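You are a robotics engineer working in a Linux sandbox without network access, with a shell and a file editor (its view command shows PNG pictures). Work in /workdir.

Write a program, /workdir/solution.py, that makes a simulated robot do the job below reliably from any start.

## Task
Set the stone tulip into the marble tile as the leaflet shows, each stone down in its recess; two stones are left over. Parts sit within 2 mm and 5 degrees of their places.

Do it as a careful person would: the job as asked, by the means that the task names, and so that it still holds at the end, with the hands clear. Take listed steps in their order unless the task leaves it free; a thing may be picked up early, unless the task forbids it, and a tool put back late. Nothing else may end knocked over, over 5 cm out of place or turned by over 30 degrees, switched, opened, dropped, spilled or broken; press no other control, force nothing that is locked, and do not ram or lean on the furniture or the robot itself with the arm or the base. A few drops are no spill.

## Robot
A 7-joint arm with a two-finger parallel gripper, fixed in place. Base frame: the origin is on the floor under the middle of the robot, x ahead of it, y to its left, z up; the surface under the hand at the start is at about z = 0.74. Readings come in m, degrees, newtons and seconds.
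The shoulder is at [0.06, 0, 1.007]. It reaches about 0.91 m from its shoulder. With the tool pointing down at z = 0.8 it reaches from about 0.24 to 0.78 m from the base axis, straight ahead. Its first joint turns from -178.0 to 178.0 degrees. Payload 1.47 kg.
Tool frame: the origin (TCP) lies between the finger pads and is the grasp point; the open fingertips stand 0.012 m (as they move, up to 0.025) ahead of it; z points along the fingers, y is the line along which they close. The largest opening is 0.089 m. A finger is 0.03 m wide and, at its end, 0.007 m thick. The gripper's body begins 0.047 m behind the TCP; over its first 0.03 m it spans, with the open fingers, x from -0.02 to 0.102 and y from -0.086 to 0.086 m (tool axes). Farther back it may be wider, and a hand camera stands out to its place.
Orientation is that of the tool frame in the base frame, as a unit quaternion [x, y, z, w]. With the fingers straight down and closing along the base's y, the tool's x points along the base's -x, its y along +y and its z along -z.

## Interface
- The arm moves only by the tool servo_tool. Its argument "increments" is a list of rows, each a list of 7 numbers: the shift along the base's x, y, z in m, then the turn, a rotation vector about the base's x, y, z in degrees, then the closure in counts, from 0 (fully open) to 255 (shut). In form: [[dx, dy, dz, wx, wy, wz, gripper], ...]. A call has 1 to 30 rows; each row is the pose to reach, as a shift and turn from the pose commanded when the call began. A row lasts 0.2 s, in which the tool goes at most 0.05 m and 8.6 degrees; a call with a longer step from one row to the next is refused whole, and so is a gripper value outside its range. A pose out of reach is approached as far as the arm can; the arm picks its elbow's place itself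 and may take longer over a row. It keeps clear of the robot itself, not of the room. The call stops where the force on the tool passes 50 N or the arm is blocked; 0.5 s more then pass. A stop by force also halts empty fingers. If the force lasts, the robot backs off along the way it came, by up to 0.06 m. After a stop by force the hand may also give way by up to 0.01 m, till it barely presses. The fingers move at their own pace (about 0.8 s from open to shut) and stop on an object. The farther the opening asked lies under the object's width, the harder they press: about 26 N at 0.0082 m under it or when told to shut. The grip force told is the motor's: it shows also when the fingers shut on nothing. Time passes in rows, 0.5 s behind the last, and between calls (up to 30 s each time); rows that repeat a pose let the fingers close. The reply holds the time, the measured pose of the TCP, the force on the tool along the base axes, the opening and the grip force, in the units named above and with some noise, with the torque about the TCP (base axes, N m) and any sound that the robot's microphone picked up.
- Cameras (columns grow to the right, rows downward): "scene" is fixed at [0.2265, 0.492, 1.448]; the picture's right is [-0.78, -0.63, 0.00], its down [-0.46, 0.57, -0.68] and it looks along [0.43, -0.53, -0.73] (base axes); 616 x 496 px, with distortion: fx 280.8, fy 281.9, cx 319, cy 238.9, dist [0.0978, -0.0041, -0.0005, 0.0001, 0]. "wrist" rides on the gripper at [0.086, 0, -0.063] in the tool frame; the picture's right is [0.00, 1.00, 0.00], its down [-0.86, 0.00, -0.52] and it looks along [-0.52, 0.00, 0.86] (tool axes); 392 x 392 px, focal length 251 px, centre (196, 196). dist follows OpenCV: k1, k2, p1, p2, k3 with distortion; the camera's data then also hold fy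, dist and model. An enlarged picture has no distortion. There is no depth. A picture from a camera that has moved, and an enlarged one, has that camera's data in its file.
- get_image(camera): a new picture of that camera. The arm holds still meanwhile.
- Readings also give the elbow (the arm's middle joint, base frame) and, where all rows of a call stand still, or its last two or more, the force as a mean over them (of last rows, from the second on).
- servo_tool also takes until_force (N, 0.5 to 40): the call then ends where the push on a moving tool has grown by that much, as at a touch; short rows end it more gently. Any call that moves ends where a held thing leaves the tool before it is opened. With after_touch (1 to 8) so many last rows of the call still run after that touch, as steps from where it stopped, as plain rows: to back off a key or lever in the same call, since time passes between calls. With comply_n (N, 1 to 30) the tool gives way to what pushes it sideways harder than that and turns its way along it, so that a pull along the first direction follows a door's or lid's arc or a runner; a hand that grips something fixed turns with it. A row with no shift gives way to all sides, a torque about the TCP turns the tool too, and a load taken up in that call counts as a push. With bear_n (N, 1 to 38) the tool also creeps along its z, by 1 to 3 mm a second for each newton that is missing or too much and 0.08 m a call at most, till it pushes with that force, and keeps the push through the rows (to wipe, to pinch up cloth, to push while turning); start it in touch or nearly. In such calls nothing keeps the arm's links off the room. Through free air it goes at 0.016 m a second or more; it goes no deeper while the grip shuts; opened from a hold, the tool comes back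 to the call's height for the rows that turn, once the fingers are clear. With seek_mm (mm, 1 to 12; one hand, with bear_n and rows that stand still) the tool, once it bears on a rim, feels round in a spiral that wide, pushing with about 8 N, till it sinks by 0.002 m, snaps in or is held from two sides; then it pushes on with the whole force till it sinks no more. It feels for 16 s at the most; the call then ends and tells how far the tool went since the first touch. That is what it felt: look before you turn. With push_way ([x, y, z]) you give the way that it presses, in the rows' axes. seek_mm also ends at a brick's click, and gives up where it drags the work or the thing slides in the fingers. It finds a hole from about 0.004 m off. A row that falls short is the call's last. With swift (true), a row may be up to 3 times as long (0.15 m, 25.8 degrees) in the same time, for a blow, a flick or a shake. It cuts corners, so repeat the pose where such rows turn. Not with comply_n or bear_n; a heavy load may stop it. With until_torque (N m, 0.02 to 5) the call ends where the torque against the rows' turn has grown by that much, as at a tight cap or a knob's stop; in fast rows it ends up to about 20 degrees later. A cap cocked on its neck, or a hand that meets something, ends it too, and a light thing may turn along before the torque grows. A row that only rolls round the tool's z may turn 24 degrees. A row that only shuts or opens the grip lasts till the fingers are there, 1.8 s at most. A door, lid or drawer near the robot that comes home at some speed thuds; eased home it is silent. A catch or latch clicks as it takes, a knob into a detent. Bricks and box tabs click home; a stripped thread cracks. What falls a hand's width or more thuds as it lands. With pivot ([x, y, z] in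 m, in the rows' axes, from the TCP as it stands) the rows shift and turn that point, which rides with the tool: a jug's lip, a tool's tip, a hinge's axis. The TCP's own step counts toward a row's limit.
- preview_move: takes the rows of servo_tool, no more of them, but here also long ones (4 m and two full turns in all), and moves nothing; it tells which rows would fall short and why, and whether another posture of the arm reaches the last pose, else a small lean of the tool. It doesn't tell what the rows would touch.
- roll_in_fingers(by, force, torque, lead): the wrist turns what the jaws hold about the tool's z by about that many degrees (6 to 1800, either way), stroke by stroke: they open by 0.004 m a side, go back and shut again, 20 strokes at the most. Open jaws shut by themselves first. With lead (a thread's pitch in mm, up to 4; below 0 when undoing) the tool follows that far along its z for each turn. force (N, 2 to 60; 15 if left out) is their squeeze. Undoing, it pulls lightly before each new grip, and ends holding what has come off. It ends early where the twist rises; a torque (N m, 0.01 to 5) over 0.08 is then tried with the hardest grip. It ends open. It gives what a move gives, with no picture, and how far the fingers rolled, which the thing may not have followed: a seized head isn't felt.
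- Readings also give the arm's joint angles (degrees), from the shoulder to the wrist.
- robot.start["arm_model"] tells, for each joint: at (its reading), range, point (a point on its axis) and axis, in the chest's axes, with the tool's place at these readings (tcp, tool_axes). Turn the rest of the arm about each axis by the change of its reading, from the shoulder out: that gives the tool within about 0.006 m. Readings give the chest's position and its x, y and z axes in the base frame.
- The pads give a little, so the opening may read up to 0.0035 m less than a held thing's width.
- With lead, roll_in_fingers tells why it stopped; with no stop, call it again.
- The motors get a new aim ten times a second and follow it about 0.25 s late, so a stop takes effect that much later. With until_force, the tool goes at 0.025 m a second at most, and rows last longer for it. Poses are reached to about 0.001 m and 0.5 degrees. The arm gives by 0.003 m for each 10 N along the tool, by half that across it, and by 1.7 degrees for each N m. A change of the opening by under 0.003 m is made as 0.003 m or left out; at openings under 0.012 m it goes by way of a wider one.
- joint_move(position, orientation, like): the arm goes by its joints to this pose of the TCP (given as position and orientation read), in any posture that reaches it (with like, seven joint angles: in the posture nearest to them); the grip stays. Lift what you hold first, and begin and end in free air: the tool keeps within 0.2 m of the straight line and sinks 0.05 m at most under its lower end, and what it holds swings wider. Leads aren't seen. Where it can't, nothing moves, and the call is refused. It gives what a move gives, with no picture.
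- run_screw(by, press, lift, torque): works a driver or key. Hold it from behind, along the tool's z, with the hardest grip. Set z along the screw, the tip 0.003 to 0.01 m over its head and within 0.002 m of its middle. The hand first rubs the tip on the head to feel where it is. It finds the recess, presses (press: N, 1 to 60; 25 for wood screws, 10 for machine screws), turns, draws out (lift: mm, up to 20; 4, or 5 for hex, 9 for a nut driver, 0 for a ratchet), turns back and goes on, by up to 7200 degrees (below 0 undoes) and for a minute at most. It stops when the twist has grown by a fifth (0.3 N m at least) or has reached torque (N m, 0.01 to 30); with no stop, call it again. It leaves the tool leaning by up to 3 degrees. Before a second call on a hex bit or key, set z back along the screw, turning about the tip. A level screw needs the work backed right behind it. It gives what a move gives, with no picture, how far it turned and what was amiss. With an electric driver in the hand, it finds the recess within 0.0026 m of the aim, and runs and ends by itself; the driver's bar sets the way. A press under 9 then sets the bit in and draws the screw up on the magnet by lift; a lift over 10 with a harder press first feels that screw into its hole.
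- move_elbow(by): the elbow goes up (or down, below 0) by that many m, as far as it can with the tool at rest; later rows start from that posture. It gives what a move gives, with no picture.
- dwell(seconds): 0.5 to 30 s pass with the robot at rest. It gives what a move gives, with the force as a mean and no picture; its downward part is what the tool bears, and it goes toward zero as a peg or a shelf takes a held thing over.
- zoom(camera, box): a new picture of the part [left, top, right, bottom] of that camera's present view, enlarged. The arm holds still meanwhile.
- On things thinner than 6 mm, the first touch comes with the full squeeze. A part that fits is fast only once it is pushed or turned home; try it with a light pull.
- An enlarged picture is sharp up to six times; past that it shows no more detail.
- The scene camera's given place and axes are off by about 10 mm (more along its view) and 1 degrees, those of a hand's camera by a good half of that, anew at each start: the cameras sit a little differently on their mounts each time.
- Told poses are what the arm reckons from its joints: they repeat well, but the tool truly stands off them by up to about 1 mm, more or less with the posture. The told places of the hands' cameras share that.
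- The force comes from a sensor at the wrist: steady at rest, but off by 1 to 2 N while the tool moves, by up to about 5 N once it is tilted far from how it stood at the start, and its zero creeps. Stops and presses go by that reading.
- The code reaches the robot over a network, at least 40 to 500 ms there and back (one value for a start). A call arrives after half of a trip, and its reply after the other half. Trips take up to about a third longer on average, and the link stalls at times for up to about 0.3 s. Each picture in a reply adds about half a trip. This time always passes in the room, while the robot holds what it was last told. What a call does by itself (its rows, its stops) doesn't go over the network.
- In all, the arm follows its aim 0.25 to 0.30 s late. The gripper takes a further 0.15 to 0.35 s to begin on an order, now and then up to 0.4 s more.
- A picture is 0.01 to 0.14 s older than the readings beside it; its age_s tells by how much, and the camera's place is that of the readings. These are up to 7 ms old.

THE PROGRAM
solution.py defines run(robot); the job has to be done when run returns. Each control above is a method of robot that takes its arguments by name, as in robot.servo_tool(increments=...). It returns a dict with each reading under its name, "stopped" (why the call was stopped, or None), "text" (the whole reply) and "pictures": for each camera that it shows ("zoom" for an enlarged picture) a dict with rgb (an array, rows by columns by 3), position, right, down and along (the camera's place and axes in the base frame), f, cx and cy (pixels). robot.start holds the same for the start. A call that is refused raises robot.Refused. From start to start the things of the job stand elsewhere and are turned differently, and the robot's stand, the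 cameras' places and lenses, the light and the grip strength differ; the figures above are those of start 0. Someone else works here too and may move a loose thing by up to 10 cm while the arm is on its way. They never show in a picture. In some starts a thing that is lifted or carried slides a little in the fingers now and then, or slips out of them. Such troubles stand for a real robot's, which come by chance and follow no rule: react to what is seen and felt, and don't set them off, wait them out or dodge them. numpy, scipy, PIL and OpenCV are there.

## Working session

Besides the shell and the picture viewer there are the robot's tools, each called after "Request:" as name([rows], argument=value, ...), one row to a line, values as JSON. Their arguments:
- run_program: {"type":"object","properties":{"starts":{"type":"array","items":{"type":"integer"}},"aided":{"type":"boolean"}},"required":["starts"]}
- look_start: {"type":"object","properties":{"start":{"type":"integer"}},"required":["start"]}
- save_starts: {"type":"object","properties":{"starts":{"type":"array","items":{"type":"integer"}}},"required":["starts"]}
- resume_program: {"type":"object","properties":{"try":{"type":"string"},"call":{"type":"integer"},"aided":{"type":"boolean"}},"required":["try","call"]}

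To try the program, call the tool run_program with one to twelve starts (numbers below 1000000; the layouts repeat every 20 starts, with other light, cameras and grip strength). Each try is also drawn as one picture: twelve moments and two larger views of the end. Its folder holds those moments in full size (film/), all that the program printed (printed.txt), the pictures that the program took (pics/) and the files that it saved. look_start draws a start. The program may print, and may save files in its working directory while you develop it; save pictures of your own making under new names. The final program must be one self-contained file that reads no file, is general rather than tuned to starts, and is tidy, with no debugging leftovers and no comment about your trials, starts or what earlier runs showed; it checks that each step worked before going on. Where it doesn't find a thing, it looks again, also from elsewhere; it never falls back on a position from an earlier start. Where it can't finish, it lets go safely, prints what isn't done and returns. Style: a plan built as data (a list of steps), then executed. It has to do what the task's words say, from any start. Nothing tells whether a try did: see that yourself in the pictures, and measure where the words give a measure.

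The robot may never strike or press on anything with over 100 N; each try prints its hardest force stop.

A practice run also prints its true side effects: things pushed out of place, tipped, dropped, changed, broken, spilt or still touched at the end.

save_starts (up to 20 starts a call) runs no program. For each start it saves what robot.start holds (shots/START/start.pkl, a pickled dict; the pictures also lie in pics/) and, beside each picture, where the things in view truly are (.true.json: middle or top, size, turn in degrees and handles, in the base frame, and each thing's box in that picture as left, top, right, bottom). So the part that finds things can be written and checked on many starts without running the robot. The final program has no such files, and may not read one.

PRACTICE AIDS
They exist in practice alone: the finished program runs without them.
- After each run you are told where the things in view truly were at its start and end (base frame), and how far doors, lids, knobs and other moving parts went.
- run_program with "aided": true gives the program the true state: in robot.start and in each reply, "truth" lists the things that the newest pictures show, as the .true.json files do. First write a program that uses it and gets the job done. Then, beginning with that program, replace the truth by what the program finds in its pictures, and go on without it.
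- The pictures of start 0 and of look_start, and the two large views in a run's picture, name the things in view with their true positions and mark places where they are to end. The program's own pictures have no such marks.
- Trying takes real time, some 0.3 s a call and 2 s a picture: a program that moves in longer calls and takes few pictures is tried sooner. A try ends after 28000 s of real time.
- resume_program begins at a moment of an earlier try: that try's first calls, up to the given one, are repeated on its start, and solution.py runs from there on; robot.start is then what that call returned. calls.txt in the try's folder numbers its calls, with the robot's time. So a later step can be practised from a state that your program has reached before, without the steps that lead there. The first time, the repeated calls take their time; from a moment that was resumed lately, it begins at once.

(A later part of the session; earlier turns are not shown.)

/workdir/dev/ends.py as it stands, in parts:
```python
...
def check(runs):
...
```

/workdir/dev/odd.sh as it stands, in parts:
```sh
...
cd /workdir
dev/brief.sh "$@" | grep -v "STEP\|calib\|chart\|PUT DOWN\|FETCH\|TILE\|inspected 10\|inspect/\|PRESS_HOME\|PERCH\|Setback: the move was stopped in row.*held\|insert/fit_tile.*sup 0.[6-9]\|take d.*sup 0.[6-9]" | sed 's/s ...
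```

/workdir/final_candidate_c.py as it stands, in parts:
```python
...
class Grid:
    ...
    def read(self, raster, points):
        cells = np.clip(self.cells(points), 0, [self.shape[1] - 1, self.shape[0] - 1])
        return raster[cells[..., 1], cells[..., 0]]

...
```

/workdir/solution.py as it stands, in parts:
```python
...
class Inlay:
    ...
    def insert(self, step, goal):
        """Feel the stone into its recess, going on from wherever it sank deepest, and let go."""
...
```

Request:
run_program(starts=[246,249,230,231,232,233,235,236,238,240])

```text
start 246: the program ran to its end; ended at 666 s after 304 calls; force stops 0; side effects: none; picture: runs/055_start246/film.png
truly, at the start (base frame, m): marble tile middle [0.499, 0.171, 0.749], turned -169.0 degrees; blue vase stone middle [0.562, 0.401, 0.746], turned 73.0 degrees; green leaf stone middle [0.657, 0.003, 0.746], turned -103.0 degrees; green leaf stone middle [0.731, 0.516, 0.746], turned 120.0 degrees; red petal stone middle [0.716, -0.219, 0.746], turned 55.0 degrees; orange teardrop stone middle [0.682, 0.306, 0.747], turned -13.0 degrees; orange teardrop stone middle [0.644, -0.06, 0.747], turned -54.0 degrees; teal round stone middle [0.772, -0.03, 0.746], turned -124.0 degrees; teal round stone middle [0.475, 0.455, 0.746], turned 138.0 degrees; purple square stone middle [0.538, 0.333, 0.746], turned 159.0 degrees; purple square stone middle [0.576, -0.083, 0.746], turned 53.0 degrees
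truly, at the end (base frame, m): marble tile middle [0.499, 0.171, 0.749], turned -169.0 degrees; blue vase stone middle [0.486, 0.238, 0.759], turned -169.0 degrees; green leaf stone middle [0.538, 0.198, 0.759], turned -117.0 degrees; green leaf stone middle [0.452, 0.18, 0.759], turned 139.0 degrees; red petal stone middle [0.511, 0.112, 0.759], turned 11.0 degrees; orange teardrop stone middle [0.468, 0.116, 0.76], turned 167.0 degrees; orange teardrop stone middle [0.548, 0.132, 0.76], turned -145.0 degrees; teal round stone middle [0.597, 0.144, 0.759], turned -101.0 degrees; teal round stone middle [0.418, 0.108, 0.759], turned 101.0 degrees; purple square stone middle [0.569, 0.25, 0.759], turned 146.0 degrees; purple square stone middle [0.404, 0.218, 0.759], turned 56.0 degrees; black round stone middle [0.625, -0.13, 0.746], turned -90.0 degrees; yellow petal stone middle [0.72, 0.43, 0.746], turned -75.0 degrees; leaflet middle [0.921, 0.069, 0.873], turned -87.0 degrees
All ten stones are down in their recesses.

start 249: the program ran to its end; ended at 572 s after 283 calls; force stops 0; side effects: none; picture: runs/055_start249/film.png
truly, at the start (base frame, m): marble tile middle [0.424, 0.188, 0.749], turned -136.0 degrees; blue vase stone middle [0.485, 0.393, 0.746], turned -37.0 degrees; green leaf stone middle [0.623, -0.021, 0.746], turned -158.0 degrees; green leaf stone middle [0.563, 0.517, 0.746], turned -56.0 degrees; red petal stone middle [0.704, -0.081, 0.746], turned 95.0 degrees; orange teardrop stone middle [0.747, 0.234, 0.747], turned 3.0 degrees; orange teardrop stone middle [0.457, -0.141, 0.747], turned 75.0 degrees; teal round stone middle [0.754, 0.044, 0.746], turned -110.0 degrees; teal round stone middle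 [0.649, 0.355, 0.746], turned 120.0 degrees; purple square stone middle [0.771, 0.335, 0.746], turned -114.0 degrees; purple square stone middle [0.629, 0.066, 0.746], turned -64.0 degrees; black round stone middle [0.625, -0.08, 0.746], turned -90.0 degrees
truly, at the end (base frame, m): marble tile middle [0.424, 0.188, 0.749], turned -136.0 degrees; blue vase stone middle [0.377, 0.237, 0.759], turned -136.0 degrees; green leaf stone middle [0.443, 0.231, 0.759], turned -84.0 degrees; green leaf stone middle [0.38, 0.17, 0.759], turned -8.0 degrees; red petal stone middle [0.465, 0.144, 0.759], turned 44.0 degrees; orange teardrop stone middle [0.487, 0.182, 0.76], turned -111.0 degrees; orange teardrop stone middle [0.428, 0.125, 0.76], turned -160.0 degrees; teal round stone middle [0.39, 0.091, 0.759], turned -159.0 degrees; teal round stone middle [0.521, 0.218, 0.759], turned 111.0 degrees; purple square stone middle [0.319, 0.175, 0.759], turned 179.0 degrees; purple square stone middle [0.441, 0.292, 0.759], turned -1.0 degrees; black round stone middle [0.625, -0.08, 0.746], turned -90.0 degrees
All ten stones are down in their recesses.

start 230: the program ran to its end; ended at 616 s after 285 calls; force stops 0; side effects: none; picture: runs/055_start230/film.png
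truly, at the start (base frame, m): marble tile middle [0.532, 0.233, 0.749], turned -179.0 degrees; blue vase stone middle [0.467, 0.435, 0.746], turned 56.0 degrees; green leaf stone middle [0.637, 0.08, 0.746], turned 168.0 degrees; green leaf stone middle [0.615, 0.536, 0.746], turned 7.0 degrees; red petal stone middle [0.569, -0.069, 0.746], turned 65.0 degrees; orange teardrop stone middle [0.703, 0.32, 0.747], turned 98.0 degrees; orange teardrop stone middle [0.575, -0.182, 0.747], turned 150.0 degrees; teal round stone middle [0.819, 0.059, 0.746], turned -110.0 degrees; teal round stone middle [0.455, 0.501, 0.746], turned 39.0 degrees; purple square stone middle [0.719, 0.364, 0.746], turned -89.0 degrees; purple square stone middle [0.566, 0.09, 0.746], turned -85.0 degrees
truly, at the end (base frame, m): marble tile middle [0.532, 0.233, 0.749], turned -179.0 degrees; blue vase stone middle [0.531, 0.3, 0.759], turned -179.0 degrees; green leaf stone middle [0.576, 0.252, 0.759], turned -127.0 degrees; green leaf stone middle [0.488, 0.25, 0.759], turned -51.0 degrees; red petal stone middle [0.534, 0.173, 0.759], turned -179.0 degrees; orange teardrop stone middle [0.575, 0.186, 0.76], turned -155.0 degrees; orange teardrop stone middle [0.492, 0.184, 0.76], turned 157.0 degrees; teal round stone middle [0.625, 0.188, 0.759], turned -89.0 degrees; teal round stone middle [0.443, 0.185, 0.759], turned 24.0 degrees; purple square stone middle [0.615, 0.298, 0.759], turned -44.0 degrees; purple square stone middle [0.447, 0.295, 0.759], turned -44.0 degrees; yellow petal stone middle [0.72, 0.48, 0.746], turned -75.0 degrees; leaflet middle [0.921, 0.336, 0.873], turned -76.0 degrees
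All ten stones are down in their recesses.

start 231: the program ran to its end; ended at 677 s after 332 calls; force stops 0; side effects: none; picture: runs/055_start231/film.png
truly, at the start (base frame, m): marble tile middle [0.635, 0.304, 0.749], turned -93.0 degrees; blue vase stone middle [0.39, 0.472, 0.746], turned -12.0 degrees; green leaf stone middle [0.544, 0.129, 0.746], turned -89.0 degrees; green leaf stone middle [0.606, 0.592, 0.746], turned -176.0 degrees; red petal stone middle [0.711, -0.006, 0.746], turned 92.0 degrees; orange teardrop stone middle [0.746, 0.511, 0.747], turned -70.0 degrees; orange teardrop stone middle [0.548, 0.038, 0.747], turned -129.0 degrees; teal round stone middle [0.651, 0.113, 0.746], turned 135.0 degrees; teal round stone middle [0.471, 0.557, 0.746], turned -106.0 degrees; purple square stone middle [0.656, 0.476, 0.746], turned 57.0 degrees; purple square stone middle [0.465, 0.173, 0.746], turned 174.0 degrees
truly, at the end (base frame, m): marble tile middle [0.635, 0.304, 0.749], turned -93.0 degrees; blue vase stone middle [0.568, 0.307, 0.759], turned -93.0 degrees; green leaf stone middle [0.619, 0.348, 0.759], turned -41.0 degrees; green leaf stone middle [0.615, 0.261, 0.759], turned -145.0 degrees; red petal stone middle [0.695, 0.3, 0.759], turned 87.0 degrees; orange teardrop stone middle [0.686, 0.342, 0.76], turned -69.0 degrees; orange teardrop stone middle [0.681, 0.26, 0.76], turned -117.0 degrees; teal round stone middle [0.677, 0.21, 0.759], turned 132.0 degrees; teal round stone middle [0.686, 0.392, 0.759], turned -138.0 degrees; purple square stone middle [0.576, 0.391, 0.759], turned 42.0 degrees; purple square stone middle [0.567, 0.223, 0.759], turned -138.0 degrees; leaflet middle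 [0.92, 0.191, 0.873], turned -97.0 degrees; black round stone middle [0.625, 0.02, 0.746], turned -90.0 degrees; yellow petal stone middle [0.72, 0.58, 0.746], turned -75.0 degrees
Setback: the green leaf stone has slid in the jaws.
All ten stones are down in their recesses.

start 232: the program ran to its end; ended at 856 s after 364 calls; force stops 0; side effects: none; picture: runs/055_start232/film.png
truly, at the start (base frame, m): marble tile middle [0.431, 0.289, 0.749], turned -160.0 degrees; blue vase stone middle [0.551, 0.526, 0.746], turned -141.0 degrees; green leaf stone middle [0.701, 0.132, 0.746], turned -98.0 degrees; green leaf stone middle [0.643, 0.606, 0.746], turned -101.0 degrees; red petal stone middle [0.709, -0.024, 0.746], turned 104.0 degrees; orange teardrop stone middle [0.68, 0.281, 0.747], turned 85.0 degrees; orange teardrop stone middle [0.474, -0.055, 0.747], turned -115.0 degrees; teal round stone middle [0.731, 0.06, 0.746], turned 50.0 degrees; teal round stone middle [0.566, 0.622, 0.746], turned 164.0 degrees; purple square stone middle [0.566, 0.465, 0.746], turned -180.0 degrees; purple square stone middle [0.65, 0.18, 0.746], turned -167.0 degrees; black round stone middle [0.625, -0.03, 0.746], turned -90.0 degrees
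truly, at the end (base frame, m): marble tile middle [0.435, 0.379, 0.749], turned -160.0 degrees; blue vase stone middle [0.412, 0.443, 0.759], turned -160.0 degrees; green leaf stone middle [0.387, 0.381, 0.759], turned -32.0 degrees; green leaf stone middle [0.47, 0.41, 0.759], turned -109.0 degrees; red petal stone middle [0.455, 0.323, 0.759], turned -160.0 degrees; orange teardrop stone middle [0.49, 0.348, 0.76], turned -136.0 degrees; orange teardrop stone middle [0.413, 0.32, 0.76], turned 176.0 degrees; teal round stone middle [0.365, 0.305, 0.759], turned 87.0 degrees; teal round stone middle [0.536, 0.366, 0.759], turned 154.0 degrees; purple square stone middle [0.493, 0.468, 0.759], turned 155.0 degrees; purple square stone middle [0.334, 0.411, 0.759], turned -115.0 degrees; yellow petal stone middle [0.72, 0.53, 0.746], turned -75.0 degrees; leaflet middle [0.89, 0.342, 0.873], turned -93.0 degrees
Setback: the tile is not where it was.
All ten stones are down in their recesses.

start 233: the program ran to its end; ended at 1098 s after 553 calls; force stops 0; side effects: none; picture: runs/055_start233/film.png
truly, at the start (base frame, m): marble tile middle [0.396, 0.161, 0.749], turned -149.0 degrees; blue vase stone middle [0.506, 0.4, 0.746], turned 11.0 degrees; green leaf stone middle [0.627, 0.125, 0.746], turned 64.0 degrees; green leaf stone middle [0.572, 0.36, 0.746], turned 2.0 degrees; red petal stone middle [0.865, -0.088, 0.746], turned -56.0 degrees; orange teardrop stone middle [0.721, 0.376, 0.747], turned -63.0 degrees; orange teardrop stone middle [0.402, -0.024, 0.747], turned 70.0 degrees; teal round stone middle [0.654, 0.034, 0.746], turned 77.0 degrees; teal round stone middle [0.483, 0.499, 0.746], turned -54.0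 degrees; purple square stone middle [0.668, 0.307, 0.746], turned 128.0 degrees; purple square stone middle [0.643, 0.181, 0.746], turned 106.0 degrees; black round stone middle [0.625, -0.08, 0.746], turned -90.0 degrees
truly, at the end (base frame, m): marble tile middle [0.396, 0.161, 0.749], turned -149.0 degrees; blue vase stone middle [0.361, 0.22, 0.759], turned -149.0 degrees; green leaf stone middle [0.424, 0.2, 0.759], turned 83.0 degrees; green leaf stone middle [0.349, 0.155, 0.759], turned -21.0 degrees; red petal stone middle [0.426, 0.11, 0.759], turned 30.0 degrees; orange teardrop stone middle [0.386, 0.099, 0.76], turned -173.0 degrees; orange teardrop stone middle [0.456, 0.141, 0.76], turned -125.0 degrees; teal round stone middle [0.498, 0.168, 0.759], turned 99.0 degrees; teal round stone middle [0.342, 0.075, 0.759], turned -83.0 degrees; purple square stone middle [0.291, 0.173, 0.759], turned 75.0 degrees; purple square stone middle [0.436, 0.259, 0.759], turned 166.0 degrees; black round stone middle [0.625, -0.08, 0.746], turned -90.0 degrees
Setback: the orange teardrop stone has slid in the jaws.
Setback: the orange teardrop stone has slid in the jaws.
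Setback: the move was stopped in row 7: the held thing left the tool; the commanded pose is now the measured one.
Setback: the tile is not where it was.
Setback: the move was stopped in row 14: the held thing left the tool; the commanded pose is now the measured one.
All ten stones are down in their recesses.

start 235: the program ran to its end; ended at 516 s after 258 calls; force stops 0; side effects: none; picture: runs/055_start235/film.png
truly, at the start (base frame, m): marble tile middle [0.395, 0.16, 0.749], turned 110.0 degrees; blue vase stone middle [0.554, 0.362, 0.746], turned -72.0 degrees; green leaf stone middle [0.655, 0.109, 0.746], turned -139.0 degrees; green leaf stone middle [0.574, 0.444, 0.746], turned -97.0 degrees; red petal stone middle [0.71, 0.037, 0.746], turned 12.0 degrees; orange teardrop stone middle [0.658, 0.364, 0.747], turned -79.0 degrees; orange teardrop stone middle [0.498, -0.071, 0.747], turned 82.0 degrees; teal round stone middle [0.742, -0.065, 0.746], turned 34.0 degrees; teal round stone middle [0.396, 0.364, 0.746], turned 18.0 degrees; purple square stone middle [0.731, 0.257, 0.746], turned -180.0 degrees; purple square stone middle [0.679, -0.078, 0.746], turned -160.0 degrees; black round stone middle [0.625, -0.13, 0.746], turned -90.0 degrees
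truly, at the end (base frame, m): marble tile middle [0.395, 0.16, 0.749], turned 110.0 degrees; blue vase stone middle [0.459, 0.183, 0.759], turned 110.0 degrees; green leaf stone middle [0.427, 0.125, 0.759], turned -18.0 degrees; green leaf stone middle [0.396, 0.208, 0.759], turned -121.0 degrees; red petal stone middle [0.338, 0.139, 0.759], turned 111.0 degrees; orange teardrop stone middle [0.336, 0.182, 0.76], turned 86.0 degrees; orange teardrop stone middle [0.364, 0.105, 0.76], turned 134.0 degrees; teal round stone middle [0.32, 0.23, 0.759], turned 87.0 degrees; teal round stone middle [0.383, 0.059, 0.759], turned -24.0 degrees; purple square stone middle [0.426, 0.261, 0.759], turned -115.0 degrees; purple square stone middle [0.484, 0.103, 0.759], turned -114.0 degrees
All ten stones are down in their recesses.

start 236: the program ran to its end; ended at 687 s after 348 calls; force stops 0; side effects: none; picture: runs/055_start236/film.png
truly, at the start (base frame, m): marble tile middle [0.447, 0.275, 0.749], turned -5.0 degrees; blue vase stone middle [0.532, 0.482, 0.746], turned -42.0 degrees; green leaf stone middle [0.643, 0.137, 0.746], turned -22.0 degrees; green leaf stone middle [0.609, 0.474, 0.746], turned 49.0 degrees; red petal stone middle [0.738, -0.096, 0.746], turned 101.0 degrees; orange teardrop stone middle [0.734, 0.423, 0.747], turned 150.0 degrees; orange teardrop stone middle [0.678, -0.129, 0.747], turned -9.0 degrees; teal round stone middle [0.753, 0.115, 0.746], turned 51.0 degrees; teal round stone middle [0.454, 0.488, 0.746], turned -144.0 degrees; purple square stone middle [0.788, 0.345, 0.746], turned 34.0 degrees; purple square stone middle [0.678, 0.057, 0.746], turned 62.0 degrees
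truly, at the end (base frame, m): marble tile middle [0.447, 0.276, 0.749], turned -5.0 degrees; blue vase stone middle [0.442, 0.208, 0.759], turned -5.0 degrees; green leaf stone middle [0.402, 0.261, 0.759], turned 47.0 degrees; green leaf stone middle [0.489, 0.254, 0.759], turned 123.0 degrees; red petal stone middle [0.452, 0.335, 0.759], turned 176.0 degrees; orange teardrop stone middle [0.411, 0.327, 0.76], turned 19.0 degrees; orange teardrop stone middle [0.492, 0.32, 0.76], turned -29.0 degrees; teal round stone middle [0.542, 0.314, 0.759], turned 86.0 degrees; teal round stone middle [0.36, 0.329, 0.759], turned -162.0 degrees; purple square stone middle [0.525, 0.204, 0.759], turned 40.0 degrees; purple square stone middle [0.358, 0.219, 0.759], turned 130.0 degrees; black round stone middle [0.625, -0.03, 0.746], turned -90.0 degrees; yellow petal stone middle [0.72, 0.53, 0.746], turned -75.0 degrees
Setback: the red petal stone is not where it was.
All ten stones are down in their recesses.

start 238: the program ran to its end; ended at 631 s after 318 calls; force stops 0; side effects: none; picture: runs/055_start238/film.png
truly, at the start (base frame, m): marble tile middle [0.467, 0.231, 0.749], turned -176.0 degrees; blue vase stone middle [0.504, 0.401, 0.746], turned -143.0 degrees; green leaf stone middle [0.655, 0.151, 0.746], turned -112.0 degrees; red petal stone middle [0.72, -0.108, 0.746], turned 3.0 degrees; orange teardrop stone middle [0.645, 0.291, 0.747], turned 6.0 degrees; orange teardrop stone middle [0.485, -0.095, 0.747], turned 42.0 degrees; teal round stone middle [0.634, 0.091, 0.746], turned -100.0 degrees; teal round stone middle [0.423, 0.407, 0.746], turned -93.0 degrees; purple square stone middle [0.605, 0.418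, 0.746], turned 152.0 degrees; purple square stone middle [0.516, -0.005, 0.746], turned -66.0 degrees; black round stone middle [0.625, -0.08, 0.746], turned -90.0 degrees
truly, at the end (base frame, m): marble tile middle [0.467, 0.231, 0.749], turned -176.0 degrees; blue vase stone middle [0.462, 0.299, 0.759], turned -176.0 degrees; green leaf stone middle [0.51, 0.252, 0.759], turned -124.0 degrees; green leaf stone middle [0.422, 0.245, 0.759], turned -48.0 degrees; red petal stone middle [0.472, 0.17, 0.759], turned 4.0 degrees; orange teardrop stone middle [0.511, 0.186, 0.76], turned -152.0 degrees; orange teardrop stone middle [0.43, 0.179, 0.76], turned 160.0 degrees; teal round stone middle [0.561, 0.191, 0.759], turned -86.0 degrees; teal round stone middle [0.38, 0.178, 0.759], turned -108.0 degrees; purple square stone middle [0.547, 0.3, 0.759], turned 139.0 degrees; purple square stone middle [0.379, 0.288, 0.759], turned -41.0 degrees; black round stone middle [0.625, -0.08, 0.746], turned -90.0 degrees; leaflet middle [0.857, 0.153, 0.873], turned -93.0 degrees; yellow petal stone middle [0.72, 0.48, 0.746], turned -75.0 degrees
Setback: the green leaf stone is not where it was.
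All ten stones are down in their recesses.

start 240: the program ran to its end; ended at 622 s after 301 calls; force stops 0; side effects: none; picture: runs/055_start240/film.png
truly, at the start (base frame, m): marble tile middle [0.625, 0.242, 0.749], turned -87.0 degrees; blue vase stone middle [0.45, 0.326, 0.746], turned 45.0 degrees; green leaf stone middle [0.622, 0.026, 0.746], turned 75.0 degrees; green leaf stone middle [0.624, 0.572, 0.746], turned -146.0 degrees; red petal stone middle [0.734, -0.088, 0.746], turned -20.0 degrees; orange teardrop stone middle [0.731, 0.431, 0.747], turned 129.0 degrees; orange teardrop stone middle [0.413, 0.019, 0.747], turned -14.0 degrees; teal round stone middle [0.681, -0.039, 0.746], turned 118.0 degrees; teal round stone middle [0.576, 0.498, 0.746], turned -105.0 degrees; purple square stone middle [0.556, 0.444, 0.746], turned 82.0 degrees; purple square stone middle [0.574, -0.028, 0.746], turned 172.0 degrees
truly, at the end (base frame, m): marble tile middle [0.625, 0.242, 0.749], turned -87.0 degrees; blue vase stone middle [0.557, 0.239, 0.759], turned -87.0 degrees; green leaf stone middle [0.605, 0.285, 0.759], turned 144.0 degrees; green leaf stone middle [0.609, 0.198, 0.759], turned -139.0 degrees; red petal stone middle [0.685, 0.245, 0.759], turned -87.0 degrees; orange teardrop stone middle [0.672, 0.285, 0.76], turned -63.0 degrees; orange teardrop stone middle [0.675, 0.204, 0.76], turned -112.0 degrees; teal round stone middle [0.675, 0.154, 0.759], turned 137.0 degrees; teal round stone middle [0.667, 0.335, 0.759], turned -132.0 degrees; purple square stone middle [0.558, 0.323, 0.759], turned 48.0 degrees; purple square stone middle [0.565, 0.155, 0.759], turned -132.0 degrees; black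 round stone middle [0.625, -0.03, 0.746], turned -90.0 degrees; leaflet middle [0.946, 0.321, 0.873], turned -98.0 degrees; yellow petal stone middle [0.72, 0.53, 0.746], turned -75.0 degrees
All ten stones are down in their recesses.
```

```bash
cd /workdir && python - <<'E'
import sys; sys.path.insert(0,'dev')
from ends import check
print('final file'); check({
246:"499 171 -169 486 238 -169 538 198 -117 452 180 139 511 112 11 468 116 167 548 132 -145 597 144 0 418 108 0 569 250 146 404 218 56",
249:"424 188 -136 377 237 -136 443 231 -84 380 170 -8 465 144 44 487 182 -111 428 125 -160 390 91 0 521 218 0 319 175 179 441 292 -1",
230:"532 233 -179 531 300 -179 576 252 -127 488 250 -51 534 173 -179 575 186 -155 492 184 157 625 188 0 443 185 0 615 298 -44 447 295 -44",
231:"635 304 -93 568 307 -93 619 348 -41 615 261 -145 695 300 87 686 342 -69 681 260 -117 677 210 0 686 392 0 576 391 42 567 223 -138",
232:"435 379 -160 412 443 -160 387 381 -32 470 410 -109 455 323 -160 490 348 -136 413 320 176 365 305 0 536 366 0 493 468 155 334 411 -115",
233:"396 161 -149 361 220 -149 424 200 83 349 155 -21 426 110 30 386 99 -173 456 141 -125 498 168 0 342 75 0 291 173 75 436 259 166",
235:"395 160 110 459 183 110 427 125 -18 396 208 -121 338 139 111 336 182 86 364 105 134 320 230 0 383 59 0 426 261 -115 484 103 -114",
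236:"447 276 -5 442 208 -5 402 261 47 489 254 123 452 335 176 411 327 19 492 320 -29 542 314 0 360 329 0 525 204 40 358 219 130",
238:"467 231 -176 462 299 -176 510 252 -124 422 245 -48 472 170 4 511 186 -152 430 179 160 561 191 0 380 178 0 547 300 139 379 288 -41",
240:"625 242 -87 557 239 -87 605 285 144 609 198 -139 685 245 -87 672 285 -63 675 204 -112 675 154 0 667 335 0 558 323 48 565 155 -132"})
print('batch before'); check({
220:"612 186 -88 544 183 -88 592 229 144 595 141 -140 671 188 -88 658 228 -64 661 147 -112 661 97 0 654 278 0 544 267 48 551 99 -133",
221:"554 282 -21 530 219 -21 589 249 -73 507 282 -150 576 338 159 534 342 3 610 312 -45 656 292 0 486 358 0 610 192 114 453 253 114",
222:"514 270 -101 448 284 -101 506 317 -49 488 231 27 573 258 -102 569 301 -77 554 221 -126 542 172 0 578 351 0 469 365 -56 435 200 -146",
223:"606 199 91 674 200 91 624 155 143 623 243 -141 546 198 91 557 239 67 558 157 115 561 107 0 558 290 0 668 285 -134 671 116 136",
224:"687 101 -91 618 102 -90 668 57 -143 669 145 142 746 100 89 735 142 -67 734 60 -115 731 10 0 733 192 0 623 185 -135 622 17 -136",
225:"589 260 -1 588 192 -1 544 243 51 632 241 -53 590 319 179 549 308 23 631 307 -24 681 305 0 499 307 0 672 194 44 504 197 44",
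226:"499 171 -169 486 238 -169 538 197 -117 452 180 139 510 112 11 468 116 168 548 132 -145 597 143 0 418 108 0 569 250 146 404 217 147",
227:"538 44 -1 537 -25 -1 493 27 -129 581 24 -53 539 104 -1 498 93 23 580 91 -26 630 88 0 448 92 0 621 -22 -46 452 -19 134",
228:"622 295 0 622 226 1 577 277 -128 665 277 -51 621 354 1 581 342 25 662 343 -24 713 341 0 531 340 0 706 231 135 538 230 -44",
229:"424 188 -136 377 236 -136 380 170 172 444 231 -84 466 144 44 487 181 -112 428 124 -160 391 92 0 521 217 0 319 175 179 441 291 -1"})
E
md5sum solution.py runs/055_start240/solution.py; grep -c "pickle\|truth" solution.py; cat runs/055_start*/printed.txt | sed 's/row [0-9]*//' | sort | uniq -c
```

```text
final file
246 10 recesses; worst 1.2 mm, 0 deg
249 10 recesses; worst 1.1 mm, 1 deg
230 10 recesses; worst 1.3 mm, 0 deg
231 10 recesses; worst 1.1 mm, 0 deg
232 10 recesses; worst 1.0 mm, 1 deg
233 10 recesses; worst 1.2 mm, 1 deg
235 10 recesses; worst 1.0 mm, 1 deg
236 10 recesses; worst 1.0 mm, 1 deg
238 10 recesses; worst 1.4 mm, 0 deg
240 10 recesses; worst 1.4 mm, 1 deg
batch before
220 10 recesses; worst 1.3 mm, 1 deg
221 10 recesses; worst 1.2 mm, 1 deg
222 10 recesses; worst 1.8 mm, 1 deg
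223 10 recesses; worst 1.0 mm, 0 deg
224 10 recesses; worst 1.8 mm, 1 deg
225 10 recesses; worst 1.0 mm, 1 deg
226 10 recesses; worst 0.9 mm, 1 deg
227 10 recesses; worst 1.4 mm, 1 deg
228 10 recesses; worst 1.4 mm, 1 deg
229 10 recesses; worst 1.7 mm, 0 deg
bef0b825d697657cb4b294e08604256e  solution.py
bef0b825d697657cb4b294e08604256e  runs/055_start240/solution.py
0
     10 All ten stones are down in their recesses.
      1 Setback: the green leaf stone has slid in the jaws.
      1 Setback: the green leaf stone is not where it was.
      2 Setback: the move was stopped in : the held thing left the tool; the commanded pose is now the measured one.
      2 Setback: the orange teardrop stone has slid in the jaws.
      1 Setback: the red petal stone is not where it was.
      2 Setback: the tile is not where it was.
```

View /workdir/runs/055_start233/film.png

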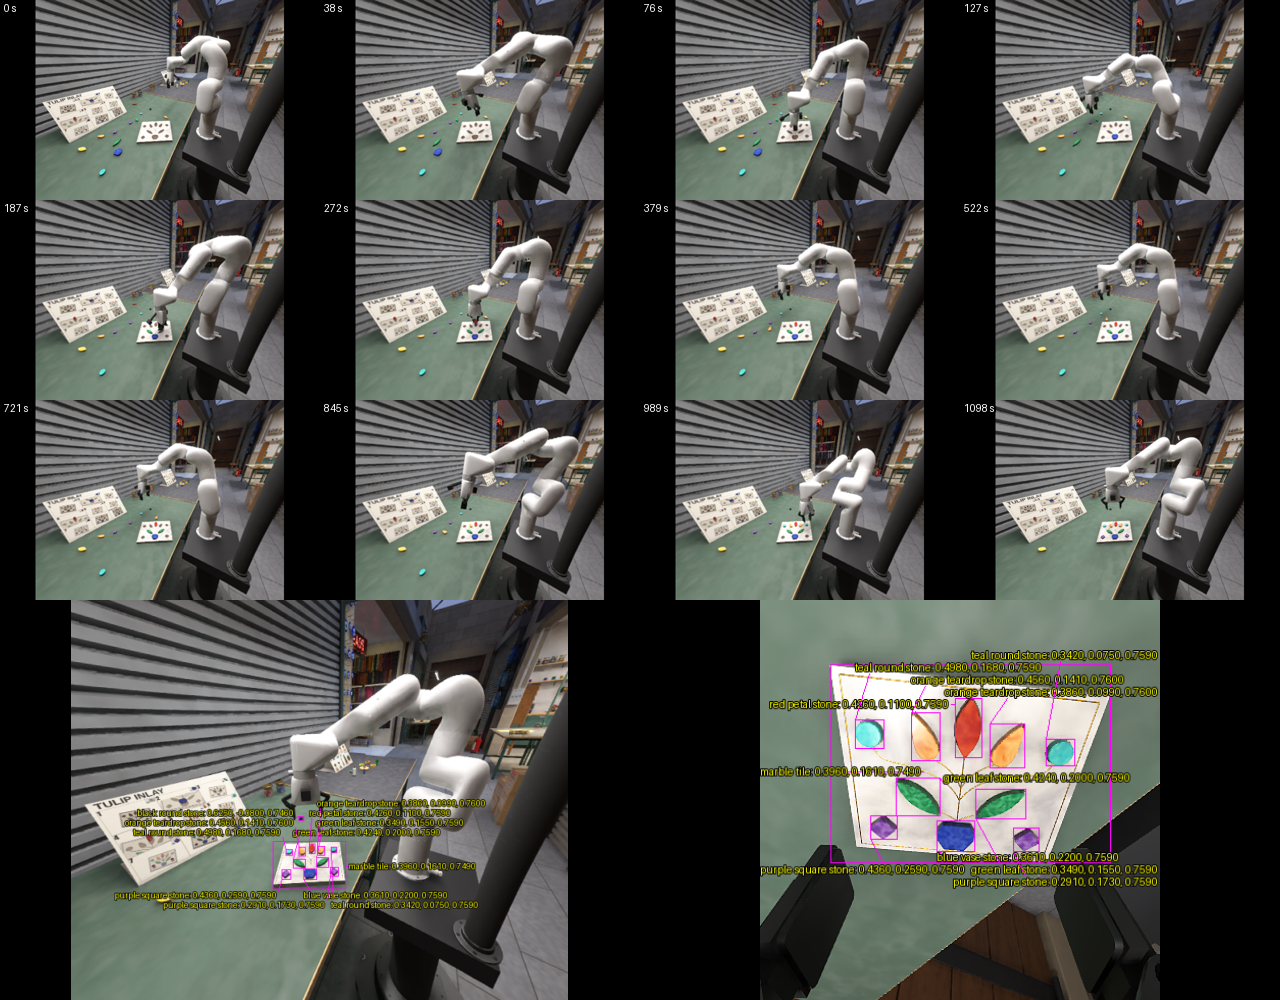

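```bash
cd /workdir && md5sum solution.py final_candidate_c.py && python3 -c "import ast;ast.parse(open('solution.py').read());print('parses')" && wc -l solution.py && grep -nE "truth|pickle|open\(|imwrite|imread" solution.py; ls -d runs/055_* 
```

```text
bef0b825d697657cb4b294e08604256e  solution.py
bef0b825d697657cb4b294e08604256e  final_candidate_c.py
parses
1603 solution.py
1117:        def is_open(route):
1126:        for pose in next((route for route in routes if is_open(route)), over_all):
runs/055_start230
runs/055_start231
runs/055_start232
runs/055_start233
runs/055_start235
runs/055_start236
runs/055_start238
runs/055_start240
runs/055_start246
runs/055_start249
```

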